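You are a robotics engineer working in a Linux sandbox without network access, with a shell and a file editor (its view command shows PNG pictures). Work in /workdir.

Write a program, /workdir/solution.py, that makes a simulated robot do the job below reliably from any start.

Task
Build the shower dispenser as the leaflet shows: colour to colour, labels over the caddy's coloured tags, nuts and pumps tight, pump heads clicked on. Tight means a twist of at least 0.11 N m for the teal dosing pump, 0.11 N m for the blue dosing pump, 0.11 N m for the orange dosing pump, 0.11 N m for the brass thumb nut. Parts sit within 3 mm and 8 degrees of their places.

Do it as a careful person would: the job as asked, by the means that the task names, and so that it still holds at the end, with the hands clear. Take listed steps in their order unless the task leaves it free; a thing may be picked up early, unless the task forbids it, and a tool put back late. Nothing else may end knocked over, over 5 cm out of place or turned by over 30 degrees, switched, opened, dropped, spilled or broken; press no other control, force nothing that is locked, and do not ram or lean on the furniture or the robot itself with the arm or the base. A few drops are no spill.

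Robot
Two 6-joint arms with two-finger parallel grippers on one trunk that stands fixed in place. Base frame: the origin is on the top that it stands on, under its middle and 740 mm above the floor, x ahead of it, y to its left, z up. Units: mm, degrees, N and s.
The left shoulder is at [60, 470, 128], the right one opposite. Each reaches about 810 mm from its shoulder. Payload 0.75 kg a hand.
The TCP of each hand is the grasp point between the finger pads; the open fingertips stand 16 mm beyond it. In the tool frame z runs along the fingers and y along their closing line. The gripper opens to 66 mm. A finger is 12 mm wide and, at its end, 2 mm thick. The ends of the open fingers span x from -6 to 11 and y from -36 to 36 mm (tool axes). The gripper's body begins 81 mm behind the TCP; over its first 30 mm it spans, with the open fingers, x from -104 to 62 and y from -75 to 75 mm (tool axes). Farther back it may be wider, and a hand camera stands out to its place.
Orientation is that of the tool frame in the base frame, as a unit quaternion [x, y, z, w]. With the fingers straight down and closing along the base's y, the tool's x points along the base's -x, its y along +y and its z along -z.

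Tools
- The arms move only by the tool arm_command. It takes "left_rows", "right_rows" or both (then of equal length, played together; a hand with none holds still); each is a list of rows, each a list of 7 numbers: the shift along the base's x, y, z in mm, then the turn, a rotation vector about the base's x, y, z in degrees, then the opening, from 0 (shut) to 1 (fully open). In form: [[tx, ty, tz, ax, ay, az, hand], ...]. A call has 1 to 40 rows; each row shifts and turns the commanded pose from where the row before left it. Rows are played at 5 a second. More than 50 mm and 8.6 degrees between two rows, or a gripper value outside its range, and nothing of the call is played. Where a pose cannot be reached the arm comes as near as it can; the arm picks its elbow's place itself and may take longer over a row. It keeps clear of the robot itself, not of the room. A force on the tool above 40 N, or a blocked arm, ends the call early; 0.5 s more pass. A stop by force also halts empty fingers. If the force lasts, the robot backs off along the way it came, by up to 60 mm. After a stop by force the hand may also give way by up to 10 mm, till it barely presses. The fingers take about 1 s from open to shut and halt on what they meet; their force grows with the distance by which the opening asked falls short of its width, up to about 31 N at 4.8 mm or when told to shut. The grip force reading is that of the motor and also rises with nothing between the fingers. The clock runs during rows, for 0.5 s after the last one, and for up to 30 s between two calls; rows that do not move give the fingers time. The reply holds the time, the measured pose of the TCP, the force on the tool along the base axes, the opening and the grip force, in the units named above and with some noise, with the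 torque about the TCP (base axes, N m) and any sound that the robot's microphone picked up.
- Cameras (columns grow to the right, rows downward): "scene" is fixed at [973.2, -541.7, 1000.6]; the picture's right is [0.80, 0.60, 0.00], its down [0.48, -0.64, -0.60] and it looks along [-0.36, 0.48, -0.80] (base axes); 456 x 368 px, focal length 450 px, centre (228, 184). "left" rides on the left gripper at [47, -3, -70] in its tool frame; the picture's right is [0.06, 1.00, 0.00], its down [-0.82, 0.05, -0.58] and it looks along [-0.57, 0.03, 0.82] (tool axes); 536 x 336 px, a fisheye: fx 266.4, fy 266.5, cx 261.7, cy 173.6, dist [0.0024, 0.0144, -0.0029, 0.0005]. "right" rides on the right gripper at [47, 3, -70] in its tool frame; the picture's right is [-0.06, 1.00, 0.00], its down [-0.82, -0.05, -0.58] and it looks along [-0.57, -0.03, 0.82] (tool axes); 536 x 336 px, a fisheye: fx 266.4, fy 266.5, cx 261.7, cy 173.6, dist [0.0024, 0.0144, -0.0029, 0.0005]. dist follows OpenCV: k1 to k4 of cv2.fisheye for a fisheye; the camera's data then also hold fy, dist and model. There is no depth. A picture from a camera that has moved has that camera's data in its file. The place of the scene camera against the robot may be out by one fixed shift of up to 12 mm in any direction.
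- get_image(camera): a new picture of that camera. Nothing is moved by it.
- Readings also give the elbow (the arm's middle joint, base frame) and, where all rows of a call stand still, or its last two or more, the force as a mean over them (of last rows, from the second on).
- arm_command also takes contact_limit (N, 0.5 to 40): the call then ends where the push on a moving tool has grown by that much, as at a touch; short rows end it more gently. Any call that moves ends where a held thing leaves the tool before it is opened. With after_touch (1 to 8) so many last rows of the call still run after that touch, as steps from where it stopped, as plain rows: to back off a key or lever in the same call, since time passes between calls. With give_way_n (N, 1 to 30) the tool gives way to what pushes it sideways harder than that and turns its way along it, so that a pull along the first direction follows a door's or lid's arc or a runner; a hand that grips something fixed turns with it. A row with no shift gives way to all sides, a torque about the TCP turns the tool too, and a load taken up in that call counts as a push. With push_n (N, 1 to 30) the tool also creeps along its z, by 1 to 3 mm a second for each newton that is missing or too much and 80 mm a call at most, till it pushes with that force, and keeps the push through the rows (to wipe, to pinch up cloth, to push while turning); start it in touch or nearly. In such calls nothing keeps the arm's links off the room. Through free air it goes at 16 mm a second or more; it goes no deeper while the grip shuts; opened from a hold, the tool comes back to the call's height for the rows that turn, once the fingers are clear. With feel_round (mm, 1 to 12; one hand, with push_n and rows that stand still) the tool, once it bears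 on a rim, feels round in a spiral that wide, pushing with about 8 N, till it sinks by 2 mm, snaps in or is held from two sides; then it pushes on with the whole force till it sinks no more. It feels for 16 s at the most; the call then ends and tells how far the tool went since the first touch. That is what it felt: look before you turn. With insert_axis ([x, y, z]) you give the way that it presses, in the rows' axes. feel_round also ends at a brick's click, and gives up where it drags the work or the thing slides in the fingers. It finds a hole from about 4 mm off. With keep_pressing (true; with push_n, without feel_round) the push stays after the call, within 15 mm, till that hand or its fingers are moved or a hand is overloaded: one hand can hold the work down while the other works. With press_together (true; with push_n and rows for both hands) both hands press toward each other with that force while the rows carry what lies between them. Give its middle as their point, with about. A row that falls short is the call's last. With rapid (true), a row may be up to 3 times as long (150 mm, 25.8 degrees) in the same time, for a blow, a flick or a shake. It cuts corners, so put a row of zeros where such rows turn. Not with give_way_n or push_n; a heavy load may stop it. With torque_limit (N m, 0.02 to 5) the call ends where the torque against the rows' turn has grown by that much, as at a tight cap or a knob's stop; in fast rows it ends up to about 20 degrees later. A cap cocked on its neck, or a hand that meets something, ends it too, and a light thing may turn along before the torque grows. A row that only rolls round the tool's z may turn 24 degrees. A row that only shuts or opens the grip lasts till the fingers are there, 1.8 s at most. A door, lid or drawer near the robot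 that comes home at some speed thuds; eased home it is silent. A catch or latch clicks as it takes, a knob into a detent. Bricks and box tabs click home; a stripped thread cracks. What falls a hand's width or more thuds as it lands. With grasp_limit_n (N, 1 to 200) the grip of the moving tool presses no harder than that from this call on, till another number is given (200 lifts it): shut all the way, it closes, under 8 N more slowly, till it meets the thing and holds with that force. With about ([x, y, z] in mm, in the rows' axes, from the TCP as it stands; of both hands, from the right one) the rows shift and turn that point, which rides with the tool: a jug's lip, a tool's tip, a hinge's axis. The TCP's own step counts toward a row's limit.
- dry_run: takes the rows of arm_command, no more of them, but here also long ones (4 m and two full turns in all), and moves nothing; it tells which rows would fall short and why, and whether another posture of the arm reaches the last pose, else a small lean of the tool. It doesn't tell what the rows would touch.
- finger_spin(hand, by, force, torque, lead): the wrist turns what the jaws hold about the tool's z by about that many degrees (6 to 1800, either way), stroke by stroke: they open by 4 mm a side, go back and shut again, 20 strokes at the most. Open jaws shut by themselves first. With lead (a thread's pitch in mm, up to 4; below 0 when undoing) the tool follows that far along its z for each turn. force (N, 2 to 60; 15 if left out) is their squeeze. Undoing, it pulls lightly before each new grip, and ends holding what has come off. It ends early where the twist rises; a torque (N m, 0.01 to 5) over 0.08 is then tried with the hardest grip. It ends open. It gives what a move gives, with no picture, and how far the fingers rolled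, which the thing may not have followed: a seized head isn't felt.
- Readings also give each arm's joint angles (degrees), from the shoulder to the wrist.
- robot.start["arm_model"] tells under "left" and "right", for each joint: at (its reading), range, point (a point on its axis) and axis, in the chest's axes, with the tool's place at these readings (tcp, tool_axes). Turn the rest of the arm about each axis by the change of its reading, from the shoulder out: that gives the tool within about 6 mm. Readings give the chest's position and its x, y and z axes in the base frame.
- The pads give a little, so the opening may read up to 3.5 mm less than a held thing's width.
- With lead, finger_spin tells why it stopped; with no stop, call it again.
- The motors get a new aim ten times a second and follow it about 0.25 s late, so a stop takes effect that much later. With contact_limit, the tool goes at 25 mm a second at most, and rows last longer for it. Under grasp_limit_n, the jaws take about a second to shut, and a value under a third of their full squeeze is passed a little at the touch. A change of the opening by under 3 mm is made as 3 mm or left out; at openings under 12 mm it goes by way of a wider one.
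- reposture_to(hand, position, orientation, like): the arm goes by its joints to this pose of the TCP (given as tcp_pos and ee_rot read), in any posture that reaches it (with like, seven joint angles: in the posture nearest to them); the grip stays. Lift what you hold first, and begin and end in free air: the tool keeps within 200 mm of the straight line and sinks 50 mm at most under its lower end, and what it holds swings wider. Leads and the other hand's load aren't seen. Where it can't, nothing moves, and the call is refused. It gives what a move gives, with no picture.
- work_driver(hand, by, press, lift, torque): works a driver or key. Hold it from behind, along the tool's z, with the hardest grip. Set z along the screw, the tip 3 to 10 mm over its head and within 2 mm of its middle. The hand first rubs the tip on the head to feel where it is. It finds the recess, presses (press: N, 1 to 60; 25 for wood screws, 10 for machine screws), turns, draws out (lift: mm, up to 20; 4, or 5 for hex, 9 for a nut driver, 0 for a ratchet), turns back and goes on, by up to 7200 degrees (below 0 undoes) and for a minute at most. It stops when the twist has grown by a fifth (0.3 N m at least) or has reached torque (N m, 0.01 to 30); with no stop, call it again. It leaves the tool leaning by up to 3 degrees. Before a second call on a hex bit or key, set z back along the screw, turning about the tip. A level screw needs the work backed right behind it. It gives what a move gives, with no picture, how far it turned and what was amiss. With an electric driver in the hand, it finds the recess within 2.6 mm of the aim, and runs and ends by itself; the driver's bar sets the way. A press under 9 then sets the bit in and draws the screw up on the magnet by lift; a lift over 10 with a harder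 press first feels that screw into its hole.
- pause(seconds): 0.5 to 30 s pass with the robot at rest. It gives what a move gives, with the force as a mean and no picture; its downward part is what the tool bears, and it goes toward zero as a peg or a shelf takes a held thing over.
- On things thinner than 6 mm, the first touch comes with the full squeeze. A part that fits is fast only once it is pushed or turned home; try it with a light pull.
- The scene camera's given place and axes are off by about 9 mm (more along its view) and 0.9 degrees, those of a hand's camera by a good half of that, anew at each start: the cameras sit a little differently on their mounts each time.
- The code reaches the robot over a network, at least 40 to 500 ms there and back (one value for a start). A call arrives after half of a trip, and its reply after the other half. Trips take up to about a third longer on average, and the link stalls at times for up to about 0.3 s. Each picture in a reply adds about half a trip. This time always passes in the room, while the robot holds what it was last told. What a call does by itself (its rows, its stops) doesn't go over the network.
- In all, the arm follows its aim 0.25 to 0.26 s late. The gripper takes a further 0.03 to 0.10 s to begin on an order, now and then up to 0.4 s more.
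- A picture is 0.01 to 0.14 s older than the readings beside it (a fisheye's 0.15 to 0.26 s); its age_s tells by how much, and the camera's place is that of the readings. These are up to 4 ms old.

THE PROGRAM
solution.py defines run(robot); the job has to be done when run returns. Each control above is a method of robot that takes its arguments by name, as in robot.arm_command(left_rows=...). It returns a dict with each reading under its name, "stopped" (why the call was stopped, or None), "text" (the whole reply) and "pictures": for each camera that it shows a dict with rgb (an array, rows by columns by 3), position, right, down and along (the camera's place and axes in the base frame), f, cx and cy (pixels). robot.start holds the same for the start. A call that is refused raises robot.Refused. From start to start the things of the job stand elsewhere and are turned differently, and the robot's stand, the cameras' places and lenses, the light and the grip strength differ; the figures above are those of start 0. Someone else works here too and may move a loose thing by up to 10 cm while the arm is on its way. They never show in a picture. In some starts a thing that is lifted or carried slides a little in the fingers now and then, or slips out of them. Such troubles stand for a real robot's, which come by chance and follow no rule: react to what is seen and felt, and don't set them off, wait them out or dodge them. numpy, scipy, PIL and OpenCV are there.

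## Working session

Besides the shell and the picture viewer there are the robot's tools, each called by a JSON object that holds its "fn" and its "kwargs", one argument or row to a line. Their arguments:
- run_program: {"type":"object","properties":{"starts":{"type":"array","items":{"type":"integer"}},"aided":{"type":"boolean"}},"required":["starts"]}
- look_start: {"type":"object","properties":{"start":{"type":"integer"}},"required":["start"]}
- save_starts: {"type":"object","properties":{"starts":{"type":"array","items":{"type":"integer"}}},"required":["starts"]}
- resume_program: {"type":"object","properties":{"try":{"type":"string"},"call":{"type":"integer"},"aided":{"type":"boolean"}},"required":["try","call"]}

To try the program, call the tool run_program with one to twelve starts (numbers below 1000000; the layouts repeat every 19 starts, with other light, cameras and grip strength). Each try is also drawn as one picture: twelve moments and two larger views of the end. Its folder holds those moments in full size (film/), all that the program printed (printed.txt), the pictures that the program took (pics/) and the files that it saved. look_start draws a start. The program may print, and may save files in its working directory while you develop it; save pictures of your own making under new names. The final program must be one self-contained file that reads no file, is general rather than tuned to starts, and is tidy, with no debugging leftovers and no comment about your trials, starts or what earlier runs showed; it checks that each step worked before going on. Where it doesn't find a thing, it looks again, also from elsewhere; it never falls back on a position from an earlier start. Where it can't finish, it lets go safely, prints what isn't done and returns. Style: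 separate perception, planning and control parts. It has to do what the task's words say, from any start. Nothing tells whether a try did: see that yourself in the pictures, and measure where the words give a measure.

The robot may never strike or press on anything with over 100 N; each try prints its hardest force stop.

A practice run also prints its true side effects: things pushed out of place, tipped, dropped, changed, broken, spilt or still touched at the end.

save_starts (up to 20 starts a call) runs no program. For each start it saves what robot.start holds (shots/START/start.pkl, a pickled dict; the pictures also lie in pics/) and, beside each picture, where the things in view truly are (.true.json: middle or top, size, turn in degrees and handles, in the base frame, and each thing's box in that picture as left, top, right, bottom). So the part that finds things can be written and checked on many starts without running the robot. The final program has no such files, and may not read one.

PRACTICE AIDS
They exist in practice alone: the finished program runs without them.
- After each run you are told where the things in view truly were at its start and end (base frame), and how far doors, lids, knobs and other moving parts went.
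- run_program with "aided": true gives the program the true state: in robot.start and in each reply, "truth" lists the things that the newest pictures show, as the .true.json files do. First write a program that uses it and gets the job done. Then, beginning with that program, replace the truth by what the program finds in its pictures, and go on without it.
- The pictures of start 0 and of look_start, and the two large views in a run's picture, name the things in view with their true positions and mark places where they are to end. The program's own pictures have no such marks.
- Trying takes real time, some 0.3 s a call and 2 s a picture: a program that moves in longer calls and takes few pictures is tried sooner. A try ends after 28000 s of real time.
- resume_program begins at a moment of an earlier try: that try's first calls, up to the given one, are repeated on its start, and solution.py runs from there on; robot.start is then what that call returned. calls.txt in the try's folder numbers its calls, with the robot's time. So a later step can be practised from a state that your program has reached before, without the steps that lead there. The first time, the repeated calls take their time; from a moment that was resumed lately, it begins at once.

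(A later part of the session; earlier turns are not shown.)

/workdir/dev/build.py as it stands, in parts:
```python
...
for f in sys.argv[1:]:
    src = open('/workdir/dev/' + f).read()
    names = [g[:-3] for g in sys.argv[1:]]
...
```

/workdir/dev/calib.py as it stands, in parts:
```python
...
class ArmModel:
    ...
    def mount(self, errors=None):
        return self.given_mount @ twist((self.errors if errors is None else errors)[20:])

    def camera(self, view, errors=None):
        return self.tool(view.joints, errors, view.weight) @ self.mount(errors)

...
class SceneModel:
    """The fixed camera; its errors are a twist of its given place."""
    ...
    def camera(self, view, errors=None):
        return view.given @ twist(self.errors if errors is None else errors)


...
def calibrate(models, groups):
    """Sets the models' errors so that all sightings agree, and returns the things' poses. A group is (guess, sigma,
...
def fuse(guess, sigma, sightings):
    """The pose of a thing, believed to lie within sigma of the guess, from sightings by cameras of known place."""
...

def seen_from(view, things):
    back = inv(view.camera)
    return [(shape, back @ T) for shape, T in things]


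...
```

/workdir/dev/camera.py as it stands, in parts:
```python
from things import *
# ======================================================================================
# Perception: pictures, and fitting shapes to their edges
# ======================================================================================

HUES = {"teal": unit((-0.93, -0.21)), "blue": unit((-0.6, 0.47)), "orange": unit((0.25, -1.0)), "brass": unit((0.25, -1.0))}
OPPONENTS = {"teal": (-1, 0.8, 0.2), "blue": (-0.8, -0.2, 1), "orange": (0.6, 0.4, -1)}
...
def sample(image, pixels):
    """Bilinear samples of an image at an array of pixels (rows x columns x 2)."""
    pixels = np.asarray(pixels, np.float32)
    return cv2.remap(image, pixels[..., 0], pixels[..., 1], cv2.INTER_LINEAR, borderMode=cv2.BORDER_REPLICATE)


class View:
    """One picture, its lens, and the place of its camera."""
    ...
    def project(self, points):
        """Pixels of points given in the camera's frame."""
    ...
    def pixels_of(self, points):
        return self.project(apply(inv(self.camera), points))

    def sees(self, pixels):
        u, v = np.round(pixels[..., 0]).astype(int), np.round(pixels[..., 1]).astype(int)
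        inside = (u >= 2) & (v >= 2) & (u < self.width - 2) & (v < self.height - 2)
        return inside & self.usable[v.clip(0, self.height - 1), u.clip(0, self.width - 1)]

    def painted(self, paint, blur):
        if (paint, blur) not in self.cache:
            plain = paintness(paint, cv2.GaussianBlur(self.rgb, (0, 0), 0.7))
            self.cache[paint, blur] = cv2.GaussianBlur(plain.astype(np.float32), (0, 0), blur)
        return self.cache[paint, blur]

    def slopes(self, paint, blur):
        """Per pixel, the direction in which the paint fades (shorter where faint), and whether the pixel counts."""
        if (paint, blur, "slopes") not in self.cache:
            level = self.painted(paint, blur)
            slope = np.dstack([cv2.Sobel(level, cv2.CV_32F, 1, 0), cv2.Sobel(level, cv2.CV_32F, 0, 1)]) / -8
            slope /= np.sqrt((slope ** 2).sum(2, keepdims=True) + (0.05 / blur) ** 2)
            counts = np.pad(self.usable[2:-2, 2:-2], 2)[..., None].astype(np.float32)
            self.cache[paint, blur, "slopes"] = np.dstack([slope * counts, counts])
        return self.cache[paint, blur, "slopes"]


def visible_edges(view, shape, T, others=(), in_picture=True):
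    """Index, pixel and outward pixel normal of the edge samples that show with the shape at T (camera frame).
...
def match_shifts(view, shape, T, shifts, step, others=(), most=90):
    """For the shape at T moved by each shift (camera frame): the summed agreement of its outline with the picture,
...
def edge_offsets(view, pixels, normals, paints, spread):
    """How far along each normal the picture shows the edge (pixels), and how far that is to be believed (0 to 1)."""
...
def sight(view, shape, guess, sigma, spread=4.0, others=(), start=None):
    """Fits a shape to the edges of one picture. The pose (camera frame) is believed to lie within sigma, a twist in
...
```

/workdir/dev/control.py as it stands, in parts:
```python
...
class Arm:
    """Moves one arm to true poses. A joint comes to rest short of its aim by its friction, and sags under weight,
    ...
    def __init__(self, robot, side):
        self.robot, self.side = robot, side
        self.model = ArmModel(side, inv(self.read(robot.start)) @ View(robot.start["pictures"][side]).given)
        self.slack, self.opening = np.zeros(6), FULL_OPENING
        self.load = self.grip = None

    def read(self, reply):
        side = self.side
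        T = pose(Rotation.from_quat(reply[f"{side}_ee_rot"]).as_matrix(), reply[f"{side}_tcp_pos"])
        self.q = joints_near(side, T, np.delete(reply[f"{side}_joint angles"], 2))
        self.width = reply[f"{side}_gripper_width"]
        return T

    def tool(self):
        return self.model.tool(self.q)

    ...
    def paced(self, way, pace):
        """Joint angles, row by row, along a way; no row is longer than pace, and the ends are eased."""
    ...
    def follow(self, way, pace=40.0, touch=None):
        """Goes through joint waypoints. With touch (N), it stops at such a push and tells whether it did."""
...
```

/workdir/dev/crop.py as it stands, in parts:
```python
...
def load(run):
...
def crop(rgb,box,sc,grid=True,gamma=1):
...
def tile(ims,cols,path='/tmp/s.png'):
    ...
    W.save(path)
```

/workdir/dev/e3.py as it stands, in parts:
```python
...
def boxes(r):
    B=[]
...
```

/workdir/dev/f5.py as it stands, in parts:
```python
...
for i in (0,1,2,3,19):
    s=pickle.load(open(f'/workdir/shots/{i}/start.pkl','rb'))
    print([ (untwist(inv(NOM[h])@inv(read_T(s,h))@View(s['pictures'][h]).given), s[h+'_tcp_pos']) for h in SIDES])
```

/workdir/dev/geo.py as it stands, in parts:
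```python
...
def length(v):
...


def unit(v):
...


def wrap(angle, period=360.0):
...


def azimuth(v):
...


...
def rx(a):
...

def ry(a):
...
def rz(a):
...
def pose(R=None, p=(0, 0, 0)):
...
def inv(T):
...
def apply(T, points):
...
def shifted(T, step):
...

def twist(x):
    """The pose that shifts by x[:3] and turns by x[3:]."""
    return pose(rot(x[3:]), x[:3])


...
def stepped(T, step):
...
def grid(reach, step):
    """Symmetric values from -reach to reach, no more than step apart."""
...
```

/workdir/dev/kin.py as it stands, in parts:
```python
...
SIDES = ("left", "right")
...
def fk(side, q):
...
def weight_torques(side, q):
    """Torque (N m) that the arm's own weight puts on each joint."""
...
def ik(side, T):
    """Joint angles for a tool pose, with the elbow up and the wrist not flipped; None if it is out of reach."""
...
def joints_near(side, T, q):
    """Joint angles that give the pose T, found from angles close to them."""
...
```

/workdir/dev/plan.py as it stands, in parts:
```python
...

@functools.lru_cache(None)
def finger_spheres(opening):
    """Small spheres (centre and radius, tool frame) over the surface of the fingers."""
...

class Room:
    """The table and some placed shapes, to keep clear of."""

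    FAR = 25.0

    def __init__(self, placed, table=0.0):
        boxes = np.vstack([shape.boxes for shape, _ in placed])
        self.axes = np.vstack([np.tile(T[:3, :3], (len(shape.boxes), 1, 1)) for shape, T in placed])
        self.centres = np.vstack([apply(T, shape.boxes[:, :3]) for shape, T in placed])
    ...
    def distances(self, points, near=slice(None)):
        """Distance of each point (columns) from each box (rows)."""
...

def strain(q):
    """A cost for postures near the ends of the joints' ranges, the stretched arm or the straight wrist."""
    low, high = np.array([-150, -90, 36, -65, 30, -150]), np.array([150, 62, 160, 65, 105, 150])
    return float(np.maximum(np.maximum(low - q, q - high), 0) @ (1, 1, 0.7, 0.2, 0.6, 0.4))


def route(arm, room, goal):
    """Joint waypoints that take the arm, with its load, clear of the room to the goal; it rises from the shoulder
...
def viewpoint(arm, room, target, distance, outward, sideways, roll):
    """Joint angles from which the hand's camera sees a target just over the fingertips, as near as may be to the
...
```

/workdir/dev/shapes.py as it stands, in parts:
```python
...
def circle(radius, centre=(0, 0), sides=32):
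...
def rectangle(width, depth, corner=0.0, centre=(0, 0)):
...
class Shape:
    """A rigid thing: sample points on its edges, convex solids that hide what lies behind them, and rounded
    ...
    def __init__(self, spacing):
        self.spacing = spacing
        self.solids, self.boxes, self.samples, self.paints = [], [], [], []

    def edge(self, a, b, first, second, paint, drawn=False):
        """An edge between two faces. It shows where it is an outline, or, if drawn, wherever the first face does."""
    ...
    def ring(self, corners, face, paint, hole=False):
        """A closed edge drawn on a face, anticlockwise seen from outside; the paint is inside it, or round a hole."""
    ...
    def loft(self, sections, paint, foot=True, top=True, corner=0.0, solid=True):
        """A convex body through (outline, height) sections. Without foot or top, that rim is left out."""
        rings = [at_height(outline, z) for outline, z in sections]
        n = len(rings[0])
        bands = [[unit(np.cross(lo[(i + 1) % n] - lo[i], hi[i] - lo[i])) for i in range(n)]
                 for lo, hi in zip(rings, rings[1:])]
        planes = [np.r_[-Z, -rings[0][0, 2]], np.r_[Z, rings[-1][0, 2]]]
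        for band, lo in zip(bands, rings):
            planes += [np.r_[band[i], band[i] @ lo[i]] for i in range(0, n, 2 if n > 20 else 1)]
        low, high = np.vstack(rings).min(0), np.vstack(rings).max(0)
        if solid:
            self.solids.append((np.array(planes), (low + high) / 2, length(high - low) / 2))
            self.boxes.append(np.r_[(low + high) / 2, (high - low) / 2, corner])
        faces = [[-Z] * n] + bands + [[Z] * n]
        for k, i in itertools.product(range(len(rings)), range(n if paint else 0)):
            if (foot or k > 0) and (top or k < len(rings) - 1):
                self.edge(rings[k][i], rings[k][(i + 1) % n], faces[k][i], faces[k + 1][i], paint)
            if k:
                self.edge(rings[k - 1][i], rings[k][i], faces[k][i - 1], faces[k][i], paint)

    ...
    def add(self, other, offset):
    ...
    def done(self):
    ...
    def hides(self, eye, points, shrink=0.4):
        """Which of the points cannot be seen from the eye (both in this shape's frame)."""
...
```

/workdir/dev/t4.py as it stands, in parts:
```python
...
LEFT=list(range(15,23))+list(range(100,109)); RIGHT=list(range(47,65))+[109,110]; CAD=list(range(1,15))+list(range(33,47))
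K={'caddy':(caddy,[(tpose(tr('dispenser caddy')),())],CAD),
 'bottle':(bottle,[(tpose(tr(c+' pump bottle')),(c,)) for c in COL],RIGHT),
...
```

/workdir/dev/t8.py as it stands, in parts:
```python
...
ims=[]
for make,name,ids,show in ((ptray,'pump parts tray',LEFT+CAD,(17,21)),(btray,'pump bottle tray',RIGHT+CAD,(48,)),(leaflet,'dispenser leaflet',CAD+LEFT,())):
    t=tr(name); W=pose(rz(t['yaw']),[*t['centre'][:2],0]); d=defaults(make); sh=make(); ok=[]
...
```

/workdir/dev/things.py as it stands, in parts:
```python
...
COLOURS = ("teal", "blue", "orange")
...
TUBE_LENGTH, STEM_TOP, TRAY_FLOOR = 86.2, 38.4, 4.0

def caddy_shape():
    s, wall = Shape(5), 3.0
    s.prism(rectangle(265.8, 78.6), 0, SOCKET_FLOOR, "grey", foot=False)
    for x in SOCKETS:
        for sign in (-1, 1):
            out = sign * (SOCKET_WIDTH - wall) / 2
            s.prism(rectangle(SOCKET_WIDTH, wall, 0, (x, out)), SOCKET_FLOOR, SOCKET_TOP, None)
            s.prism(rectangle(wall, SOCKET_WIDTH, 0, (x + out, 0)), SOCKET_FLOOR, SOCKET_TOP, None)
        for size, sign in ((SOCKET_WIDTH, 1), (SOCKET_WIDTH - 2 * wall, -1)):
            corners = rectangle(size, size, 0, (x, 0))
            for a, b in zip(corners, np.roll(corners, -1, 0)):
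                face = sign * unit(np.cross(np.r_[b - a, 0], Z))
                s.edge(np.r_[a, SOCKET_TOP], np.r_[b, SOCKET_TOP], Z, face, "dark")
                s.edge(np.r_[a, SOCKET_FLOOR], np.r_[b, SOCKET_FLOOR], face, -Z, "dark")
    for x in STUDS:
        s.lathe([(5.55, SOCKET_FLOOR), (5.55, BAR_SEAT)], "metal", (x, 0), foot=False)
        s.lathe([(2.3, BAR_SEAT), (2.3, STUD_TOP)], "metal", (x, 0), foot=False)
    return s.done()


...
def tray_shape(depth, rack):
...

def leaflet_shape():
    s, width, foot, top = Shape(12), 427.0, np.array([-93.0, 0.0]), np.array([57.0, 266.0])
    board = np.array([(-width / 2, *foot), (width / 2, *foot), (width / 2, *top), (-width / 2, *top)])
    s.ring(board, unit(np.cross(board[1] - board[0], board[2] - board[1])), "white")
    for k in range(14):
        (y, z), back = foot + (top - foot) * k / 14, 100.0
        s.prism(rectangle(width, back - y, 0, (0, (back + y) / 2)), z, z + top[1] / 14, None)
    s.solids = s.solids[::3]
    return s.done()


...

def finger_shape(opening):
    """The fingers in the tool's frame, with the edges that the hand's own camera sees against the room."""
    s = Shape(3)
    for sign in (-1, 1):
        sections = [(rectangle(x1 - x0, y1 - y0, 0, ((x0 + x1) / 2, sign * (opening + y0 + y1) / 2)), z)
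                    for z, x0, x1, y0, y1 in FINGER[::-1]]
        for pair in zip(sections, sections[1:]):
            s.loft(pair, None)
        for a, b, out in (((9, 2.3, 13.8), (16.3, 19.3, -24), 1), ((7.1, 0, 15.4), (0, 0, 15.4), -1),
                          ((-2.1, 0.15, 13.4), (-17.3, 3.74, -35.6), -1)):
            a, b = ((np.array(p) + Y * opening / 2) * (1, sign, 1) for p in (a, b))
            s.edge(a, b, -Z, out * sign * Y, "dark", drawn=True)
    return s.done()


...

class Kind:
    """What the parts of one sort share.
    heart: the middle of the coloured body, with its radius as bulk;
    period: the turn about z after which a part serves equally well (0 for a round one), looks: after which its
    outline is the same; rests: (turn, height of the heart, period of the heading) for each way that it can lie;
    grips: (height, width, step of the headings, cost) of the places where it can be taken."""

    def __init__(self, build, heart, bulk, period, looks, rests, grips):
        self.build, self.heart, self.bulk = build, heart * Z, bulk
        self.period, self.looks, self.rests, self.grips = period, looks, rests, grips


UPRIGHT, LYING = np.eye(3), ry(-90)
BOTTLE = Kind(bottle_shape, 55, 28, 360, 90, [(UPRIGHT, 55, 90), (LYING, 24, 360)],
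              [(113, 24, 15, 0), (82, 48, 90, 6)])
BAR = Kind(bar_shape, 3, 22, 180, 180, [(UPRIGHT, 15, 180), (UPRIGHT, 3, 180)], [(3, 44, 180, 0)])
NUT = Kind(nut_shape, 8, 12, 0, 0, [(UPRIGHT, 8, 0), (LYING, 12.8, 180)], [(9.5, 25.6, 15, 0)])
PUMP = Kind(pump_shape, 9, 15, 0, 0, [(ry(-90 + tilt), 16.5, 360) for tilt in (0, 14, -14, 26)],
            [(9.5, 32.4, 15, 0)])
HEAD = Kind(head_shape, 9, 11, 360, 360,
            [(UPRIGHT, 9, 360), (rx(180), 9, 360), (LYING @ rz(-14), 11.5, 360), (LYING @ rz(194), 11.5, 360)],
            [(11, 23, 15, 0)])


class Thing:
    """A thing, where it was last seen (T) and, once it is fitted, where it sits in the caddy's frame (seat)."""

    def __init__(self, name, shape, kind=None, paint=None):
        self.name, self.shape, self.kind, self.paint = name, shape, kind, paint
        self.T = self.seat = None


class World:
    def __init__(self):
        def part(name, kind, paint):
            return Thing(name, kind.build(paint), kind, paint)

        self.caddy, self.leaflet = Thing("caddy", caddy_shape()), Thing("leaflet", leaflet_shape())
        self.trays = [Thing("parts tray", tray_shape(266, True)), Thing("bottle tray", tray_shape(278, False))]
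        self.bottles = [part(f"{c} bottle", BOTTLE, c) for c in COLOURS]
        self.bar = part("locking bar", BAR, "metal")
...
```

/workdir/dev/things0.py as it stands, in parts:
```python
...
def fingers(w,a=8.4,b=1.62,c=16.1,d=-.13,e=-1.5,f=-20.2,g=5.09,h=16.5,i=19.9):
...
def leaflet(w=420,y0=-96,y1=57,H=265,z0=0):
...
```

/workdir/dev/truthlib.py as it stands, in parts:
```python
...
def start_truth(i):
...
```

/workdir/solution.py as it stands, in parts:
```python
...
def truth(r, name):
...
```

```bash
cd /workdir/dev && python - <<'E'
s=open('calib.py').read()
s=s[:s.index('def seen_from')].rstrip()+'\n'
open('calib.py','w').write(s)
s=open('things.py').read()
a=s.index('class Kind'); 
s=s[:a]+'''class Kind:
    """What the things of one sort share.
    heart, bulk: the middle of the main body (its height) and its radius;
    period: the turn about z after which a part serves equally well, 0 for a round one;
    rests: (turn, height of the heart, period of its outline's heading) for each way in which it can lie;
    grips: (height, width, step of the headings, lowest place of the fingertips, cost) for each place to take it."""

    def __init__(self, build, heart, bulk, period, rests, grips=()):
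        self.build, self.heart, self.bulk = build, heart * Z, bulk
        self.period, self.rests, self.grips = period, rests, grips


UPRIGHT, LYING = np.eye(3), ry(-90)
CADDY = Kind(caddy_shape, 20, 40, 360, [(UPRIGHT, 20, 180)])
LEAFLET = Kind(leaflet_shape, 130, 90, 360, [(UPRIGHT, 130, 360)])
PARTS_TRAY = Kind(lambda _: tray_shape(266, True), 12, 90, 360, [(UPRIGHT, 12, 360)])
BOTTLE_TRAY = Kind(lambda _: tray_shape(278, False), 12, 90, 180, [(UPRIGHT, 12, 180)])
BOTTLE = Kind(bottle_shape, 55, 26, 360, [(UPRIGHT, 55, 90), (LYING, 24, 360)],
              [(115, 24, 15, 102.5, 0), (84, 48, 90, 60, 6)])
BAR = Kind(bar_shape, 3, 22, 180, [(UPRIGHT, 15, 180), (UPRIGHT, 3, 180)],
           [(3, 44, 180, -5, 0), (5, 44, 180, 1.2, 25)])
NUT = Kind(nut_shape, 8, 12, 0, [(UPRIGHT, 8, 0), (LYING, 12.8, 180)], [(10, 25.6, 15, 2.5, 0)])
PUMP = Kind(pump_shape, 9, 15, 0, [(ry(tilt - 90), 16.5, 360) for tilt in (0, 13, -13, -25)], [(9.5, 32.4, 15, -3, 0)])
HEAD = Kind(head_shape, 9, 11, 360,
            [(UPRIGHT, 9, 360), (rx(180), 9, 360), (LYING @ rz(-14), 11.5, 360), (LYING @ rz(194), 11.5, 360)],
            [(11.5, 23, 15, 3, 0)])


class Thing:
    """A thing, where it was last seen (T) and, once it is fitted, where it sits in the caddy's frame (seat)."""

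    def __init__(self, name, kind, paint=None):
        self.name, self.kind, self.paint, self.shape = name, kind, paint, kind.build(paint)
        self.T = self.seat = None

    def heart(self):
        return apply(self.T, self.kind.heart)


class World:
    def __init__(self):
        self.caddy, self.leaflet = Thing("caddy", CADDY), Thing("leaflet", LEAFLET)
        self.trays = [Thing("parts tray", PARTS_TRAY), Thing("bottle tray", BOTTLE_TRAY)]
        self.bottles = [Thing(f"{c} bottle", BOTTLE, c) for c in COLOURS]
        self.bar = Thing("locking bar", BAR, "metal")
        self.nuts = [Thing(f"{which} nut", NUT, "brass") for which in ("first", "second")]
        self.pumps = [Thing(f"{c} pump", PUMP, c) for c in COLOURS]
        self.heads = [Thing(f"{c} pump head", HEAD, c) for c in COLOURS]
        self.parts = self.bottles + [self.bar] + self.pumps + self.heads + self.nuts
        self.socket = {}

    def things(self, *without):
        every = [self.caddy, self.leaflet] + self.trays + self.parts
        return [t for t in every if t.T is not None and t not in without]

    def placed(self, *without):
        return [(t.shape, t.T) for t in self.things(*without)]

    def fitted(self):
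        return [t for t in self.parts if t.seat is not None]

    def assembly(self):
        """The shape of the caddy with all that is fitted to it."""
        whole = Shape(5)
        whole.add(self.caddy.shape, np.zeros(3))
        for part in self.fitted():
            whole.add(part.shape, part.seat)
        return whole.done()

    def put_caddy(self, T):
        self.caddy.T = T
        for part in self.fitted():
            part.T = T @ pose(p=part.seat)

    def floor(self, point):
        return TRAY_FLOOR * any(np.all(np.abs(apply(inv(t.T), point)[:2]) < t.shape.boxes[0, 3:5])
                                for t in self.trays if t.T is not None)

    def resting(self, kind, rest, point, heading):
        """The pose of a thing that lies in this way with its heart over the point."""
        R, height, _ = rest
        floor = self.floor((point[0], point[1], 0)) if kind.grips else 0.0
        return pose(rz(heading) @ R, (point[0], point[1], floor + height)) @ pose(p=-kind.heart)
'''
s=s.replace('def caddy_shape():','def caddy_shape(_):').replace('def leaflet_shape():','def leaflet_shape(_):')
open('things.py','w').write(s)
E
cat > eyes.py <<'E'
from calib import *
# ======================================================================================
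# Perception: finding things
# ======================================================================================

TABLE = np.stack(np.meshgrid(np.arange(200.0, 800, 4), np.arange(-720.0, 720, 4), indexing="ij"), -1)


def in_the_way(view, others, point, radius):
    """Those of the placed shapes that may hide something within radius of the point, in the camera's frame."""
    back = inv(view.camera)
    ray, near = apply(back, point), []
    for shape, T in others:
        middle = apply(back @ T, shape.middle)
        if length(middle - ray * np.clip(middle @ ray / (ray @ ray), 0, 1)) < shape.radius + radius:
            near.append((shape, back @ T))
    return near


def in_plain_sight(view, points, others):
    seen = view.sees(view.pixels_of(points))
    local = apply(inv(view.camera), points)
    for shape, T in in_the_way(view, others, points.mean(0), np.ptp(points, axis=0).max()):
        seen &= ~shape.hides(inv(T)[:3, 3], apply(inv(T), local))
    return seen


def best_views(views, point, radius, others, count):
    """The views that show most of what lies round a point, and show it largest."""
    points = point + radius * np.array([(0, 0, 0), X, -X, Y, -Y, 0.5 * Z])
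    worth = [in_plain_sight(v, points, others).mean() ** 2 * v.focal[0] / (length(v.camera[:3, 3] - point) + 150)
             for v in views]
    return [views[k] for k in np.argsort(worth)[::-1][:count] if worth[k] > 0]


def search(views, shape, poses, shifts, step, others):
    """The best of the poses, each moved by each shift, with its agreement with the pictures (up to 1)."""
    total, count = np.zeros((2, len(poses), len(shifts)))
    for view in views:
        back = inv(view.camera)
        hiding = in_the_way(view, others, apply(poses[0], shape.middle), shape.radius)
        for k, T in enumerate(poses):
            t, c = match_shifts(view, shape, back @ T, shifts @ back[:3, :3].T, step, hiding)
            total[k] += t
            count[k] += c
    scores = total / (count + 0.25)
    k, j = np.unravel_index(scores.argmax(), scores.shape)
    return shifted(poses[k], shifts[j]), scores[k, j]


def level_shifts(reach, step):
    return np.array([(a, b, 0) for a in grid(reach, step) for b in grid(reach, step)])


def turn_step(shape, step):
    return math.degrees(1.5 * step / shape.radius)


def turned(T, yaw, pivot):
    """A pose turned about the upright through a point of its own."""
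    return pose(rz(yaw) @ T[:3, :3], apply(T, pivot)) @ pose(p=-pivot)


def narrow(views, shape, T, reach, turn, others):
    """Searches round a pose on the level, in ever finer steps."""
    step = max(reach / 6, 1.5)
    while True:
        poses = [turned(T, yaw, shape.middle) for yaw in grid(turn, turn_step(shape, step))]
        T, score = search(views, shape, poses, level_shifts(reach, step), step, others)
        if step <= 2.5:
            return T, score
        reach, turn, step = 1.2 * step, min(turn, turn_step(shape, step)), step / 2.5


def sightings(views, shape, T, sigma, slack, others, good=0.45):
    """Fits the shape, which is within slack of the pose T, to each picture that shows enough of it."""
    found = []
    for view in views:
        middle = apply(T, shape.middle)
        spread = np.clip(slack * view.focal[0] / length(view.camera[:3, 3] - middle), 1.5, 7)
        seen = sight(view, shape, inv(view.camera) @ T, sigma, spread, in_the_way(view, others, middle, shape.radius))
        if seen and seen.quality > good and seen.count >= 20:
            found.append(seen)
    return found


def rest_sigma(kind, T):
    """How far a resting thing's pose may be from a guess, as a twist in its own frame."""
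    if abs(T[2, 2]) < 0.99 or kind is BAR:
        return np.r_[np.abs(T[:3, :3].T) @ (5, 5, 2), (3, 1, 3) if kind is BAR else (6, 6, 1)]
    return np.array([5, 5, 0.7, 0.3, 0.3, 6 if kind.period else 0.1])


def spots(views, thing):
    """Places on the table that stand out in a part's colour, the most striking first."""
    points = np.dstack([TABLE, np.full(TABLE.shape[:2], thing.kind.rests[0][1] + 2.0)]).astype(np.float32)
    size, total, count = thing.kind.bulk / 6, 0.0, 0.0
    for view in views:
        local = apply(inv(view.camera), points).astype(np.float32)
        pixels = view.project(local)
        seen = view.sees(pixels).astype(np.float32)
        level = seen * sample(view.painted(thing.paint, 1.0), pixels)
        near, wide = (cv2.GaussianBlur(level, (0, 0), s) / (cv2.GaussianBlur(seen, (0, 0), s) + 0.01)
                      for s in (size, 4 * size))
        weight = seen * np.minimum(view.focal[0] / np.linalg.norm(local, axis=2), 1) ** 2
        total, count = total + weight * np.sqrt(np.maximum(near - wide, 0)), count + weight
    score = cv2.GaussianBlur((total / (count + 0.1)).astype(np.float32), (0, 0), 1)
    peaks = np.argwhere((score == cv2.dilate(score, np.ones((9, 9)))) & (score > 0.15))
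    return [points[i, j].astype(float) for i, j in sorted(peaks, key=lambda p: -score[tuple(p)])]


class Eyes:
    """Takes pictures, keeps the models of arms and cameras true, and tells the world where things are."""

    def __init__(self, robot, world, arms):
        self.robot, self.world, self.arms = robot, world, arms
        self.scene = SceneModel()
        self.groups = []

    def view(self, picture, arm=None):
        view = View(picture)
        view.model = arm.model if arm else self.scene
        if arm:
            view.joints = (arm.q + joints_near(arm.side, view.given @ inv(arm.model.given_mount), arm.q)) / 2
            view.weight, view.opening = weight_torques(arm.side, view.joints), arm.width
        else:
            view.doubt = (2.0, 0.1)
        self.place(view)
        return view

    def take(self, arm=None):
        time.sleep(0.2)
        name = arm.side if arm else "scene"
        return self.view(self.robot.get_image(camera=name)["pictures"][name], arm)

    def place(self, view):
        """Sets a view's camera by its model, and blanks out the hand's own fingers."""
        view.camera = view.model.camera(view)
        if view.model is not self.scene:
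            view.fingers = finger_shape(round(view.opening, 1))
            view.blank(apply(inv(view.model.mount()), np.array(view.fingers.outlines)))

    def recalibrate(self, views):
        poses = calibrate([arm.model for arm in self.arms] + [self.scene], self.groups)
        self.groups = [(T, sigma, seen) for T, (_, sigma, seen) in zip(poses, self.groups)]
        for view in views:
            self.place(view)
        return poses

    def learn_fingers(self, views):
        """Finds where each hand's camera sits against its fingers."""
        shifts = np.array(list(itertools.product(grid(12, 2), grid(12, 2), grid(15, 3))))
        for arm in self.arms:
            found, guess = [], inv(arm.model.mount())
            for view in (v.unblanked() for v in views if v.model is arm.model and len(found) < 4):
                scores = match_shifts(view, view.fingers, guess, shifts @ guess[:3, :3].T, 2)[0]
                start = guess @ pose(p=shifts[scores.argmax()])
                seen = sight(view, view.fingers, guess, (8, 8, 12, 0.5, 0.5, 0.8), 5, start=start)
                found += [seen] if seen and seen.quality > 0.7 else []
            self.groups.append((None, np.ones(6), found))
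        self.recalibrate(views)

    def learn_arms(self, views):
        """Calibrates arms and cameras on pictures of the caddy, which stands on the table."""
        caddy, found = self.world.caddy, {}
        self.groups.append(None)
        for reach, view in itertools.product((45, 8), views):
            if best_views([view], caddy.heart(), 60, [], 1):
                T, _ = narrow([view], caddy.shape, caddy.T, reach, reach / 4.5, [])
                seen = sightings([view], caddy.shape, T, (8, 8, 12, 4, 4, 4), 8 if reach > 10 else 3, [], 0.55)
                if seen and seen[0].count > 80:
                    found[id(view)] = seen[0]
                    self.groups[-1] = (caddy.T, np.array([30, 30, 0.1, 0.02, 0.02, 5]), list(found.values()))
                    caddy.T = levelled(self.recalibrate(views)[-1])
        if not found:
            self.groups.pop()
        return {arm.side: sum(s.view.model is arm.model and s.misfit < 6 for s in found.values()) for arm in self.arms}

    def fit(self, thing, T, views, slack=3.0):
        """Fits a loose thing near the pose T: its pose, the sightings, and how well the pictures bear it out."""
        others, sigma = self.world.placed(thing), rest_sigma(thing.kind, T)
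        views = best_views(views, apply(T, thing.kind.heart), thing.kind.bulk, others, 5)
        guess, seen = T, []
        for width in (slack, 1.0):
            seen = sightings(views, thing.shape, T, sigma, width, others)
            T = fuse(guess, sigma, seen)
        proof = search(views[:3], thing.shape, [T], np.zeros((1, 3)), 1.5, others)[1] if seen else 0.0
        return T, seen, proof

    def find(self, thing, views, seeds=None, reach=None):
        """Searches the pictures for a loose thing, in any way that it can lie, round the seeds or wherever its
        colour shows. Returns its sightings, and sets its pose."""
        kind, others = thing.kind, self.world.placed(thing)
        if seeds is None:
            taken = Room(self.world.placed(thing, *self.world.trays))
            seeds = [p for p in spots(views, thing) if taken.distances(p[None]).min() > 0.4 * kind.bulk][:5]
        reach = reach or 0.9 * kind.bulk
        step, leads = min(reach / 2.6, 0.25 * kind.bulk + 2.5, 14), []
        for seed in seeds:
            near = best_views(views, np.r_[seed[:2], kind.rests[0][1]], max(reach / 2, kind.bulk), others, 3)
            for rest in kind.rests if near else ():
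                headings = np.linspace(0, rest[2], 1 + int(rest[2] / turn_step(thing.shape, step)), endpoint=False)
                poses = [self.world.resting(kind, rest, seed, heading) for heading in headings]
                leads.append((*search(near, thing.shape, poses, level_shifts(reach, step), step, others), near))
        best = None, [], 0.0
        leads.sort(key=lambda lead: -lead[1])
        for T, _, near in (lead for lead in leads[:4] if lead[1] > 0.65 * leads[0][1]):
            T, _ = narrow(near, thing.shape, T, 1.2 * step, turn_step(thing.shape, step), others)
            best = max(best, self.fit(thing, T, views), key=lambda fitted: fitted[2])
        thing.T, thing.proof = best[0] if best[2] > 0.2 else None, best[2]
        return best[1] if thing.T is not None else []
E
python - <<'E'
import os
os.chdir('/workdir/dev')
s=open('plan.py').read()
a=s.index('class Room'); b=s.index('def strain')
h=s.index('BODY = ')
room=s[h:b]
s=s[:h]+s[b:]
open('plan.py','w').write(s)
open('room.py','w').write('''from things import *
# ======================================================================================
# Clearance
# ======================================================================================

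'''+room.rstrip()+'\n')
s=open('camera.py').read()
s=s.replace('from things import *','from room import *')
s=s.replace('''    def sees(self, pixels):''','''    def blank(self, bodies):
        """Leaves out the lens's dark corners, and convex bodies given by their corners in the camera's frame."""
        mask = cv2.circle(np.zeros((self.height, self.width), np.uint8), tuple(self.centre.astype(int)), 298, 1, -1)
        for corners in bodies:
            for a, b, c in zip(corners, np.roll(corners, 1, 0), np.roll(corners, 4, 0)):
                strip = self.project(np.vstack([np.linspace(a, c, 5), np.linspace(b, corners.mean(0), 3), corners]))
                cv2.fillConvexPoly(mask, cv2.convexHull(np.round(strip).astype(np.int32)), 0)
        self.usable = cv2.erode(mask, np.ones((7, 7), np.uint8)) > 0

    def unblanked(self):
        view = copy.copy(self)
        view.usable, view.cache = np.ones_like(self.usable), {}
        return view

    def sees(self, pixels):''')
s=s.replace('''            for a, b, c in zip(corners, np.roll(corners, 1, 0), np.roll(corners, 4, 0)):
                strip = self.project(np.vstack([np.linspace(a, c, 5), np.linspace(b, corners.mean(0), 3), corners]))
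                cv2.fillConvexPoly(mask, cv2.convexHull(np.round(strip).astype(np.int32)), 0)
''','''            points = np.linspace(corners, np.roll(corners, len(corners) // 2, 0), 5).reshape(-1, 3)
            cv2.fillConvexPoly(mask, cv2.convexHull(np.round(self.project(points)).astype(np.int32)), 0)
''')
s=s.replace('''            slope /= np.sqrt((slope ** 2).sum(2, keepdims=True) + (0.05 / blur) ** 2)
            counts = np.pad(self.usable[2:-2, 2:-2], 2)[..., None].astype(np.float32)
            self.cache[paint, blur, "slopes"] = np.dstack([slope * counts, counts])
        return self.cache[paint, blur, "slopes"]''','''            slope /= np.sqrt((slope ** 2).sum(2, keepdims=True) + (0.05 / blur) ** 2)
            counts = np.pad(self.usable[2:-2, 2:-2], 2)[..., None].astype(np.float32)
            self.cache[paint, blur, "slopes"] = np.dstack([slope * counts, counts])
        return self.cache[paint, blur, "slopes"]''')
open('camera.py','w').write(s)
s=open('shapes.py').read()
s=s.replace("self.solids, self.boxes, self.samples, self.paints = [], [], [], []","self.solids, self.boxes, self.outlines, self.samples, self.paints = [], [], [], [], []")
s=s.replace("""            self.boxes.append(np.r_[(low + high) / 2, (high - low) / 2, corner])
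""","""            self.boxes.append(np.r_[(low + high) / 2, (high - low) / 2, corner])
            self.outlines.append(np.vstack(rings))
""")
open('shapes.py','w').write(s)
s=open('things.py').read()
s=s.replace('def finger_shape','@functools.lru_cache(None)\ndef finger_shape')
open('things.py','w').write(s)
s=open('geo.py').read()
s=s.replace('''def twist(x):''','''def levelled(T):
    """The upright pose on the table that is nearest to T."""
    return pose(rz(azimuth(T[:, 0])), (T[0, 3], T[1, 3], 0))


def twist(x):''')
open('geo.py','w').write(s)
E
cat > job.py <<'E'
from control import *
# ======================================================================================
# The job
# ======================================================================================

CADDY_LOOKS = ((20, 0, 0), (30, 22, 75), (25, -22, -75), (45, 0, -150), (30, 8, 140))
AREA_LOOKS = {"left": (((640, 170), (15, 0, 100)), ((430, 190), (0, 0, 30)), ((400, 430), (5, 0, -130)),
                       ((470, 330), (20, 10, 150)), ((620, 440), (10, 0, 0)), ((580, 300), (5, -10, -60))),
              "right": (((560, -290), (15, 15, 90)), ((470, -300), (5, -20, -60)), ((510, -410), (0, 0, 0)))}
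PARKED = np.array([0.0, -12.0, 100.0, 0.0, 85.0, 0.0])
UNKNOWN_HEIGHT = 135.0


class Job:
    def __init__(self, robot):
        self.robot, self.world = robot, World()
        self.arms = {side: Arm(robot, side) for side in SIDES}
        self.eyes = Eyes(robot, self.world, list(self.arms.values()))

    def room(self, *without, table=0.0):
        return Room(self.world.placed(*without), table)

    def travel(self, arm, goal, table=0.0):
        arm.follow(route(arm, self.room(arm.load, table=table), goal))

    def look(self, arm, target, distance, posture, table=0.0):
        goal = viewpoint(arm, self.room(table=table), np.asarray(target, float), distance, *posture)
        if goal is None:
            return []
        self.travel(arm, goal, table)
        return [self.eyes.take(arm)]

    def survey_pictures(self):
        world, eyes = self.world, self.eyes
        views = [eyes.view(self.robot.start["pictures"]["scene"])]
        eyes.find(world.leaflet, views, [np.array([190, 0])], 160)
        eyes.find(world.caddy, views, [np.array([470, 0])], 160)
        for arm in self.arms.values():
            if arm.side == "left":
                self.travel(self.arms["right"], PARKED, UNKNOWN_HEIGHT)
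            for posture in CADDY_LOOKS:
                views += self.look(arm, world.caddy.heart(), 240, posture, UNKNOWN_HEIGHT)
            for place, posture in AREA_LOOKS[arm.side]:
                views += self.look(arm, (*place, 20), 300, posture, UNKNOWN_HEIGHT)
            self.travel(arm, PARKED, UNKNOWN_HEIGHT)
        return views + [eyes.take()]
E
cat > ts1.py <<'E'
from job import *
from devlib import pickle, tile, overlay
from truthlib import start_truth
np.set_printoptions(precision=1,suppress=True,linewidth=200)
class R: pass
for i in list(range(19))+[19,21,38,43,57,65,76,87,109,131]:
    r=R(); r.start=pickle.load(open(f'/workdir/shots/{i}/start.pkl','rb')); j=Job(r); w=j.world; e=j.eyes
    v=[e.view(r.start['pictures']['scene'])]; t0=time.time(); tr={t['name']:t for t in start_truth(i)}; out=''
    for th,name,seed in ((w.leaflet,'dispenser leaflet',(190,0)),(w.caddy,'dispenser caddy',(470,0))):
        e.find(th,v,[np.array(seed)],160)
        out+=f' {th.name} {th.proof:.2f} '+('None' if th.T is None else f"{th.T[:2,3]-tr[name]['centre'][:2]} {wrap(azimuth(th.T[:,0])-tr[name]['yaw'],180):.1f}")
    print(i,out,round(time.time()-t0,1))
E
cat > devlib.py <<'E'
from job import *
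from crop import load, crop, tile
from PIL import Image, ImageDraw
import pickle, time, glob
np.set_printoptions(precision=2,suppress=True,linewidth=200)
def overlay(view,items,box=None,sc=3,gamma=.8):
    """items: (shape, world pose)"""
    box=box or (0,0,view.width,view.height); items=[(s,inv(view.camera)@T) for s,T in items]
    im=crop(view.rgb*(0.6+0.4*view.usable[...,None]),box,sc,False,gamma); d=ImageDraw.Draw(im)
    for k,(sh,T) in enumerate(items):
        idx,pix,nor=visible_edges(view,sh,T,[o for j,o in enumerate(items) if j!=k])
        if not len(idx): continue
        off,bel=edge_offsets(view,pix,nor,sh.paints[idx],.8)
        for p,o in zip((pix-box[:2]+.5)*sc,bel): d.rectangle([p[0]-.5,p[1]-.5,p[0]+.5,p[1]+.5],fill='magenta' if o>.4 else 'red')
    return im
def around(view,sh,T,m=10):
    p=view.pixels_of(apply(T,sh.points)); lo=np.clip(p.min(0)-m,0,[view.width-20,view.height-20]); hi=np.maximum(np.minimum(p.max(0)+m,[view.width,view.height]),lo+20)
    return (int(lo[0]),int(lo[1]),int(hi[0]),int(hi[1]))
def zoom(v,sh,T,w=330,h=260,extra=(),m=10):
    b=around(v,sh,T,m); return overlay(v,[(sh,T),*extra],b,min(w/(b[2]-b[0]),h/(b[3]-b[1]),6))
E
python ts1.py
```

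```text
0  leaflet 0.55 [-8.8 -2.4] 0.2 caddy 0.48 [-6.4 -3.8] 0.6 0.4
1  leaflet 0.00 None caddy 0.46 [  8.2 -36.4] 1.1 0.4
2  leaflet 0.51 [-4.1  0.8] 0.2 caddy 0.38 [-9.9  3.7] 0.5 0.4
3  leaflet 0.35 [-29.2 -96.6] -1.0 caddy 0.42 [ -6.2 -15. ] 0.4 0.4
4  leaflet 0.35 [-4.  6.] -0.0 caddy 0.43 [-2.6  9.4] -0.2 0.4
5  leaflet 0.58 [16.2 -9.2] -0.3 caddy 0.30 [ 10.  -12.3] -0.5 0.4
6  leaflet 0.22 [159.8  66.6] -36.6 caddy 0.50 [  1.3 -13.1] -0.9 0.4
7  leaflet 0.55 [-13.3  19.9] -0.2 caddy 0.44 [-7.8 11.2] -0.5 0.4
8  leaflet 0.28 [161.8  24.7] -55.4 caddy 0.00 None 0.2
9  leaflet 0.46 [  0.6 -22.6] 0.9 caddy 0.38 [  5.6 -19.6] 0.2 0.4
10  leaflet 0.00 None caddy 0.44 [ 8.7 -9.4] -0.7 0.4
11  leaflet 0.30 [ 10.  -95.4] -30.2 caddy 0.39 [ 7.7 -7.8] -0.2 0.4
12  leaflet 0.00 None caddy 0.45 [-12.9   3.3] -1.2 0.4
13  leaflet 0.46 [1.1 3. ] -0.7 caddy 0.47 [0.7 2.9] -1.0 0.4
14  leaflet 0.47 [-17.3  36.7] -0.3 caddy 0.39 [-10.4  23. ] -0.1 0.4
15  leaflet 0.00 None caddy 0.41 [13.6 -4.7] -0.1 0.4
16  leaflet 0.48 [ -5.6 -16.7] 0.9 caddy 0.38 [ -0.5 -11. ] 0.8 0.4
17  leaflet 0.55 [-11.5  -8.5] -0.0 caddy 0.47 [ -8.3 -12.3] -0.2 0.4
18  leaflet 0.46 [16.  -0.5] 1.7 caddy 0.43 [12.   1.9] 0.9 0.4Traceback (most recent call last):
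  File "/workdir/dev/ts1.py", line 11, in <module>
    out+=f' {th.name} {th.proof:.2f} '+('None' if th.T is None else f"{th.T[:2,3]-tr[name]['centre'][:2]} {wrap(azimuth(th.T[:,0])-tr[name]['yaw'],180):.1f}")
                                                                                  ~~^^^^^^
KeyError: 'dispenser leaflet'
```

```bash
cd /workdir/dev && cat > ts2.py <<'E'
from devlib import *
from truthlib import start_truth
class R: pass
ims=[]
for i in (1,3,6,8,10,12):
    r=R(); r.start=pickle.load(open(f'/workdir/shots/{i}/start.pkl','rb')); j=Job(r); w=j.world; e=j.eyes
    v=e.view(r.start['pictures']['scene']); t={t['name']:t for t in start_truth(i)}['dispenser leaflet']
    T=pose(rz(t['yaw']),t['centre'][:2]+[0])
    ims.append(overlay(v,[(w.leaflet.shape,T)],(0,0,340,240),1.4))
tile(ims,3)
E
python ts2.py
```

```text
(no output)
```

View /tmp/s.png

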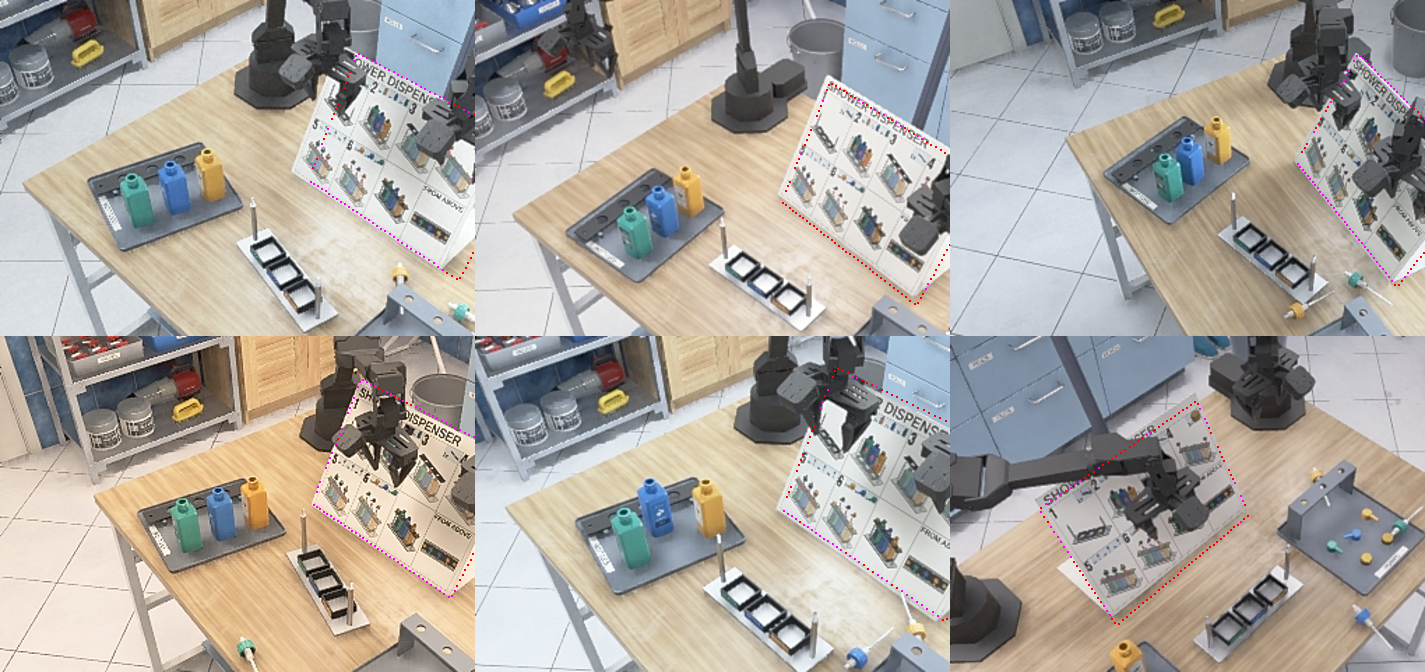

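```bash
cd /workdir/dev && python - <<'E'
s=open('things.py').read()
s=s.replace('''    s.ring(board, unit(np.cross(board[1] - board[0], board[2] - board[1])), "white")
''','''    face = unit(np.cross(board[1] - board[0], board[2] - board[1]))
    for a, b, paint in zip(board, np.roll(board, -1, 0), ("grey", "grey", "white", "grey")):
        s.edge(a, b, face, unit(np.cross(b - a, face)), paint, drawn=True)
''')
open('things.py','w').write(s)
s=open('job.py').read()
a=s.index('    def survey_pictures')
s=s[:a]+'''    def rise_and_park(self):
        """Takes both hands aside, high over everything, before anything has been seen."""
        for arm in self.arms.values():
            raised = arm.q.copy()
            while fk(arm.side, raised)[2, 3] < SAFE_HEIGHT:
                raised[1] -= 1
            arm.follow([raised, PARKED])

    def survey_pictures(self):
        world, eyes = self.world, self.eyes
        self.rise_and_park()
        views = [eyes.take()]
        eyes.find(world.leaflet, views, [np.array([190, 0])], 160)
        eyes.find(world.caddy, views, [np.array([470, 0])], 160)
        for arm in self.arms.values():
            for posture in CADDY_LOOKS:
                views += self.look(arm, world.caddy.heart(), 240, posture, UNKNOWN_HEIGHT)
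            for place, posture in AREA_LOOKS[arm.side]:
                views += self.look(arm, (*place, 20), 300, posture, UNKNOWN_HEIGHT)
            self.travel(arm, PARKED, UNKNOWN_HEIGHT)
        return views
'''
s=s.replace('PARKED = np.array([0.0, -12.0, 100.0, 0.0, 85.0, 0.0])\nUNKNOWN_HEIGHT = 135.0','PARKED = np.array([0.0, -24.0, 98.0, 0.0, 88.0, 0.0])\nSAFE_HEIGHT, UNKNOWN_HEIGHT = 330.0, 135.0')
open('job.py','w').write(s)
E
cat > spy.py <<'E'
from job import *
import pickle, traceback
np.set_printoptions(precision=2,suppress=True,linewidth=200)
class Spy:
    """Records every call for offline replay."""
    def __init__(s, robot): s.robot=robot; s.start=robot.start; s.Refused=robot.Refused; s.calls=[('start',{},robot.start)]; s.truth={}; s.note(robot.start)
    def note(s,r):
        for t in r.get('truth') or []: s.truth[t['name'],(round(t['centre'][1]/50) if 'nut' in t['name'] else 0)]=t
    def __getattr__(s, name):
        if name.startswith('__'): raise AttributeError(name)
        def call(**kw):
            r=getattr(s.robot,name)(**kw); s.calls.append((name,kw,r)); s.note(r)
            return r
        return call
    def save(s): pickle.dump(s.calls,open('calls.pkl','wb'))
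FOLLOWS=[]
_follow=Arm.follow
def follow(self,way,pace=40.0,touch=None):
    q0,s0=self.q.copy(),self.slack.copy(); P=self.paced(way,pace)
    r=_follow(self,way,pace,touch); FOLLOWS.append((self.side,q0,s0,P,self.q.copy(),pace,r)); return r
Arm.follow=follow
E
cat > m_survey.py <<'E'
from spy import *
def run(robot):
    robot=Spy(robot); j=Job(robot)
    try:
        v=j.survey_pictures(); print(len(v), j.world.leaflet.proof, j.world.caddy.proof, robot.calls[-1][2].get('time'))
    finally:
        robot.save(); pickle.dump(FOLLOWS,open('follows.pkl','wb'))
E
cat > mk.sh <<'E'
#!/bin/bash
cd /workdir/dev && python build.py geo.py kin.py shapes.py things.py room.py camera.py calib.py eyes.py plan.py control.py job.py "$@" && python -m py_compile /workdir/solution.py
E
chmod +x mk.sh && ./mk.sh spy.py m_survey.py && python ts1.py 2>/dev/null; cat > fake.py <<'E'
from devlib import *
from truthlib import start_truth
class Fake:
    """kinematic stand-in"""
    class Refused(Exception): pass
    def __init__(s,i):
        s.start=pickle.load(open(f'/workdir/shots/{i}/start.pkl','rb')); s.r=dict(s.start); s.rows=0
        s.T={h:pose(Rotation.from_quat(s.r[h+'_ee_rot']).as_matrix(),s.r[h+'_tcp_pos']) for h in SIDES}
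    def arm_command(s,**kw):
        for h in SIDES:
            for row in kw.get(h+'_rows',[]): s.T[h]=stepped(s.T[h],np.array(row[:6])); s.rows+=1
            q=ik(h,s.T[h]); s.r[h+'_tcp_pos']=s.T[h][:3,3]; s.r[h+'_ee_rot']=Rotation.from_matrix(s.T[h][:3,:3]).as_quat(); s.r[h+'_joint angles']=np.insert(q,2,0)
        s.r['stopped']=None; return s.r
    def get_image(s,camera): return s.start
if __name__=='__main__':
  for i in (0,1,12):
    r=Fake(i); j=Job(r); w=j.world; tr={t['name']:t for t in start_truth(i)}
    def find(th,*a): t=tr['dispenser '+th.name]; th.T=pose(rz(t['yaw']),t['centre'][:2]+[0])
    j.eyes.find=find; j.eyes.take=lambda arm=None:(arm and print(arm.side,arm.tool()[:3,3].round(),arm.q.round(),r.rows) if i==1 else 0)
    t0=time.time(); print(len(j.survey_pictures()),r.rows,time.time()-t0)
E
python fake.py
```

```text
0  leaflet 0.50 [-8.4 -1.9] 0.2 caddy 0.48 [-6.4 -3.8] 0.6 0.4
1  leaflet 0.27 [  4.6 -45.4] 0.9 caddy 0.46 [  8.2 -36.4] 1.1 0.4
2  leaflet 0.44 [-4.5  4.3] 0.1 caddy 0.38 [-9.9  3.7] 0.5 0.4
3  leaflet 0.32 [-18.6 -22.3] 0.0 caddy 0.42 [ -6.2 -15. ] 0.4 0.4
4  leaflet 0.33 [-1.9  9.6] -0.0 caddy 0.43 [-2.6  9.4] -0.2 0.4
5  leaflet 0.44 [ 17.4 -11.6] -0.4 caddy 0.30 [ 10.  -12.3] -0.5 0.4
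6  leaflet 0.12 None caddy 0.48 [  2.3 -13.1] -1.0 0.4
7  leaflet 0.45 [-12.7  19. ] -0.1 caddy 0.44 [-7.8 11.2] -0.5 0.4
8  leaflet 0.35 [-186.4   -3. ] -65.5 caddy 0.43 [0.1 4.5] 0.4 0.3
9  leaflet 0.41 [  0.7 -22.7] 0.9 caddy 0.38 [  5.6 -19.6] 0.2 0.4
10  leaflet 0.00 None caddy 0.44 [ 8.7 -9.4] -0.7 0.4
11  leaflet 0.28 [-109.6 -132.4] -51.0 caddy 0.39 [ 7.7 -7.8] -0.2 0.4
12  leaflet 0.12 None caddy 0.45 [-12.9   3.3] -1.2 0.4
13  leaflet 0.32 [ -5.5 -48.8] -0.6 caddy 0.47 [0.7 2.9] -1.0 0.4
14  leaflet 0.34 [-17.   37.1] -0.3 caddy 0.39 [-10.4  23. ] -0.1 0.4
15  leaflet 0.00 None caddy 0.41 [13.6 -4.7] -0.1 0.4
16  leaflet 0.33 [ -5.7 -17.3] 0.9 caddy 0.38 [ -0.5 -11. ] 0.8 0.4
17  leaflet 0.54 [-10.9  -9.3] 0.0 caddy 0.47 [ -8.3 -12.3] -0.2 0.4
18  leaflet 0.38 [16.8 -0.6] 1.6 caddy 0.43 [12.   1.9] 0.9 0.4
20 471 0.44837498664855957
left [413.  81. 191.] [48. 20. 73. -0. 67. -0.] 43
left [409.  48. 200.] [ 60.  28.  62. -29.  77. -55.] 58
left [449.  99. 189.] [33. 22. 75. 32. 66. 48.] 84
left [397.  68. 185.] [ 50.   7. 101.  -2.  26. 154.] 101
left [473.  36. 187.] [  49.   38.   44.   -8.   77. -136.] 146
left [596. 261. 227.] [  20.   29.   52.    4.   75. -107.] 158
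left [403. 237. 224.] [ 33.  10.  78.   2.  91. -34.] 171
left [416. 392. 232.] [ 13.  -5.  95.  -1.  81. 137.] 201
left [441. 329. 228.] [  26.   -4.   97.  -11.   68. -140.] 244
left [532. 446. 227.] [ 3. 14. 72.  0. 81.  1.] 271
left [532. 297. 236.] [15. 27. 51. 12. 97. 58.] 282
right [414. -66. 190.] [49. 22. 69. -0. 68. -0.] 310
right [460. -73. 202.] [35. 32. 54. 28. 80. 57.] 325
right [398. -42. 184.] [ 62.  23.  73. -32.  66. -48.] 351
right [440. -93. 183.] [  44.    9.   99.    4.   26. -156.] 368
right [466.  -8. 187.] [ 46.  44.  33.   8.  82. 137.] 413
right [ 510. -314.  233.] [13. 13. 75. 15. 78. 80.] 425
right [ 412. -291.  227.] [ 38.   4.  88. -23.  86. -42.] 450
right [ 460. -415.  227.] [ 7.  8. 80.  1. 92.  0.] 465
20 474 0.45728158950805664
20 473 0.42963409423828125
```

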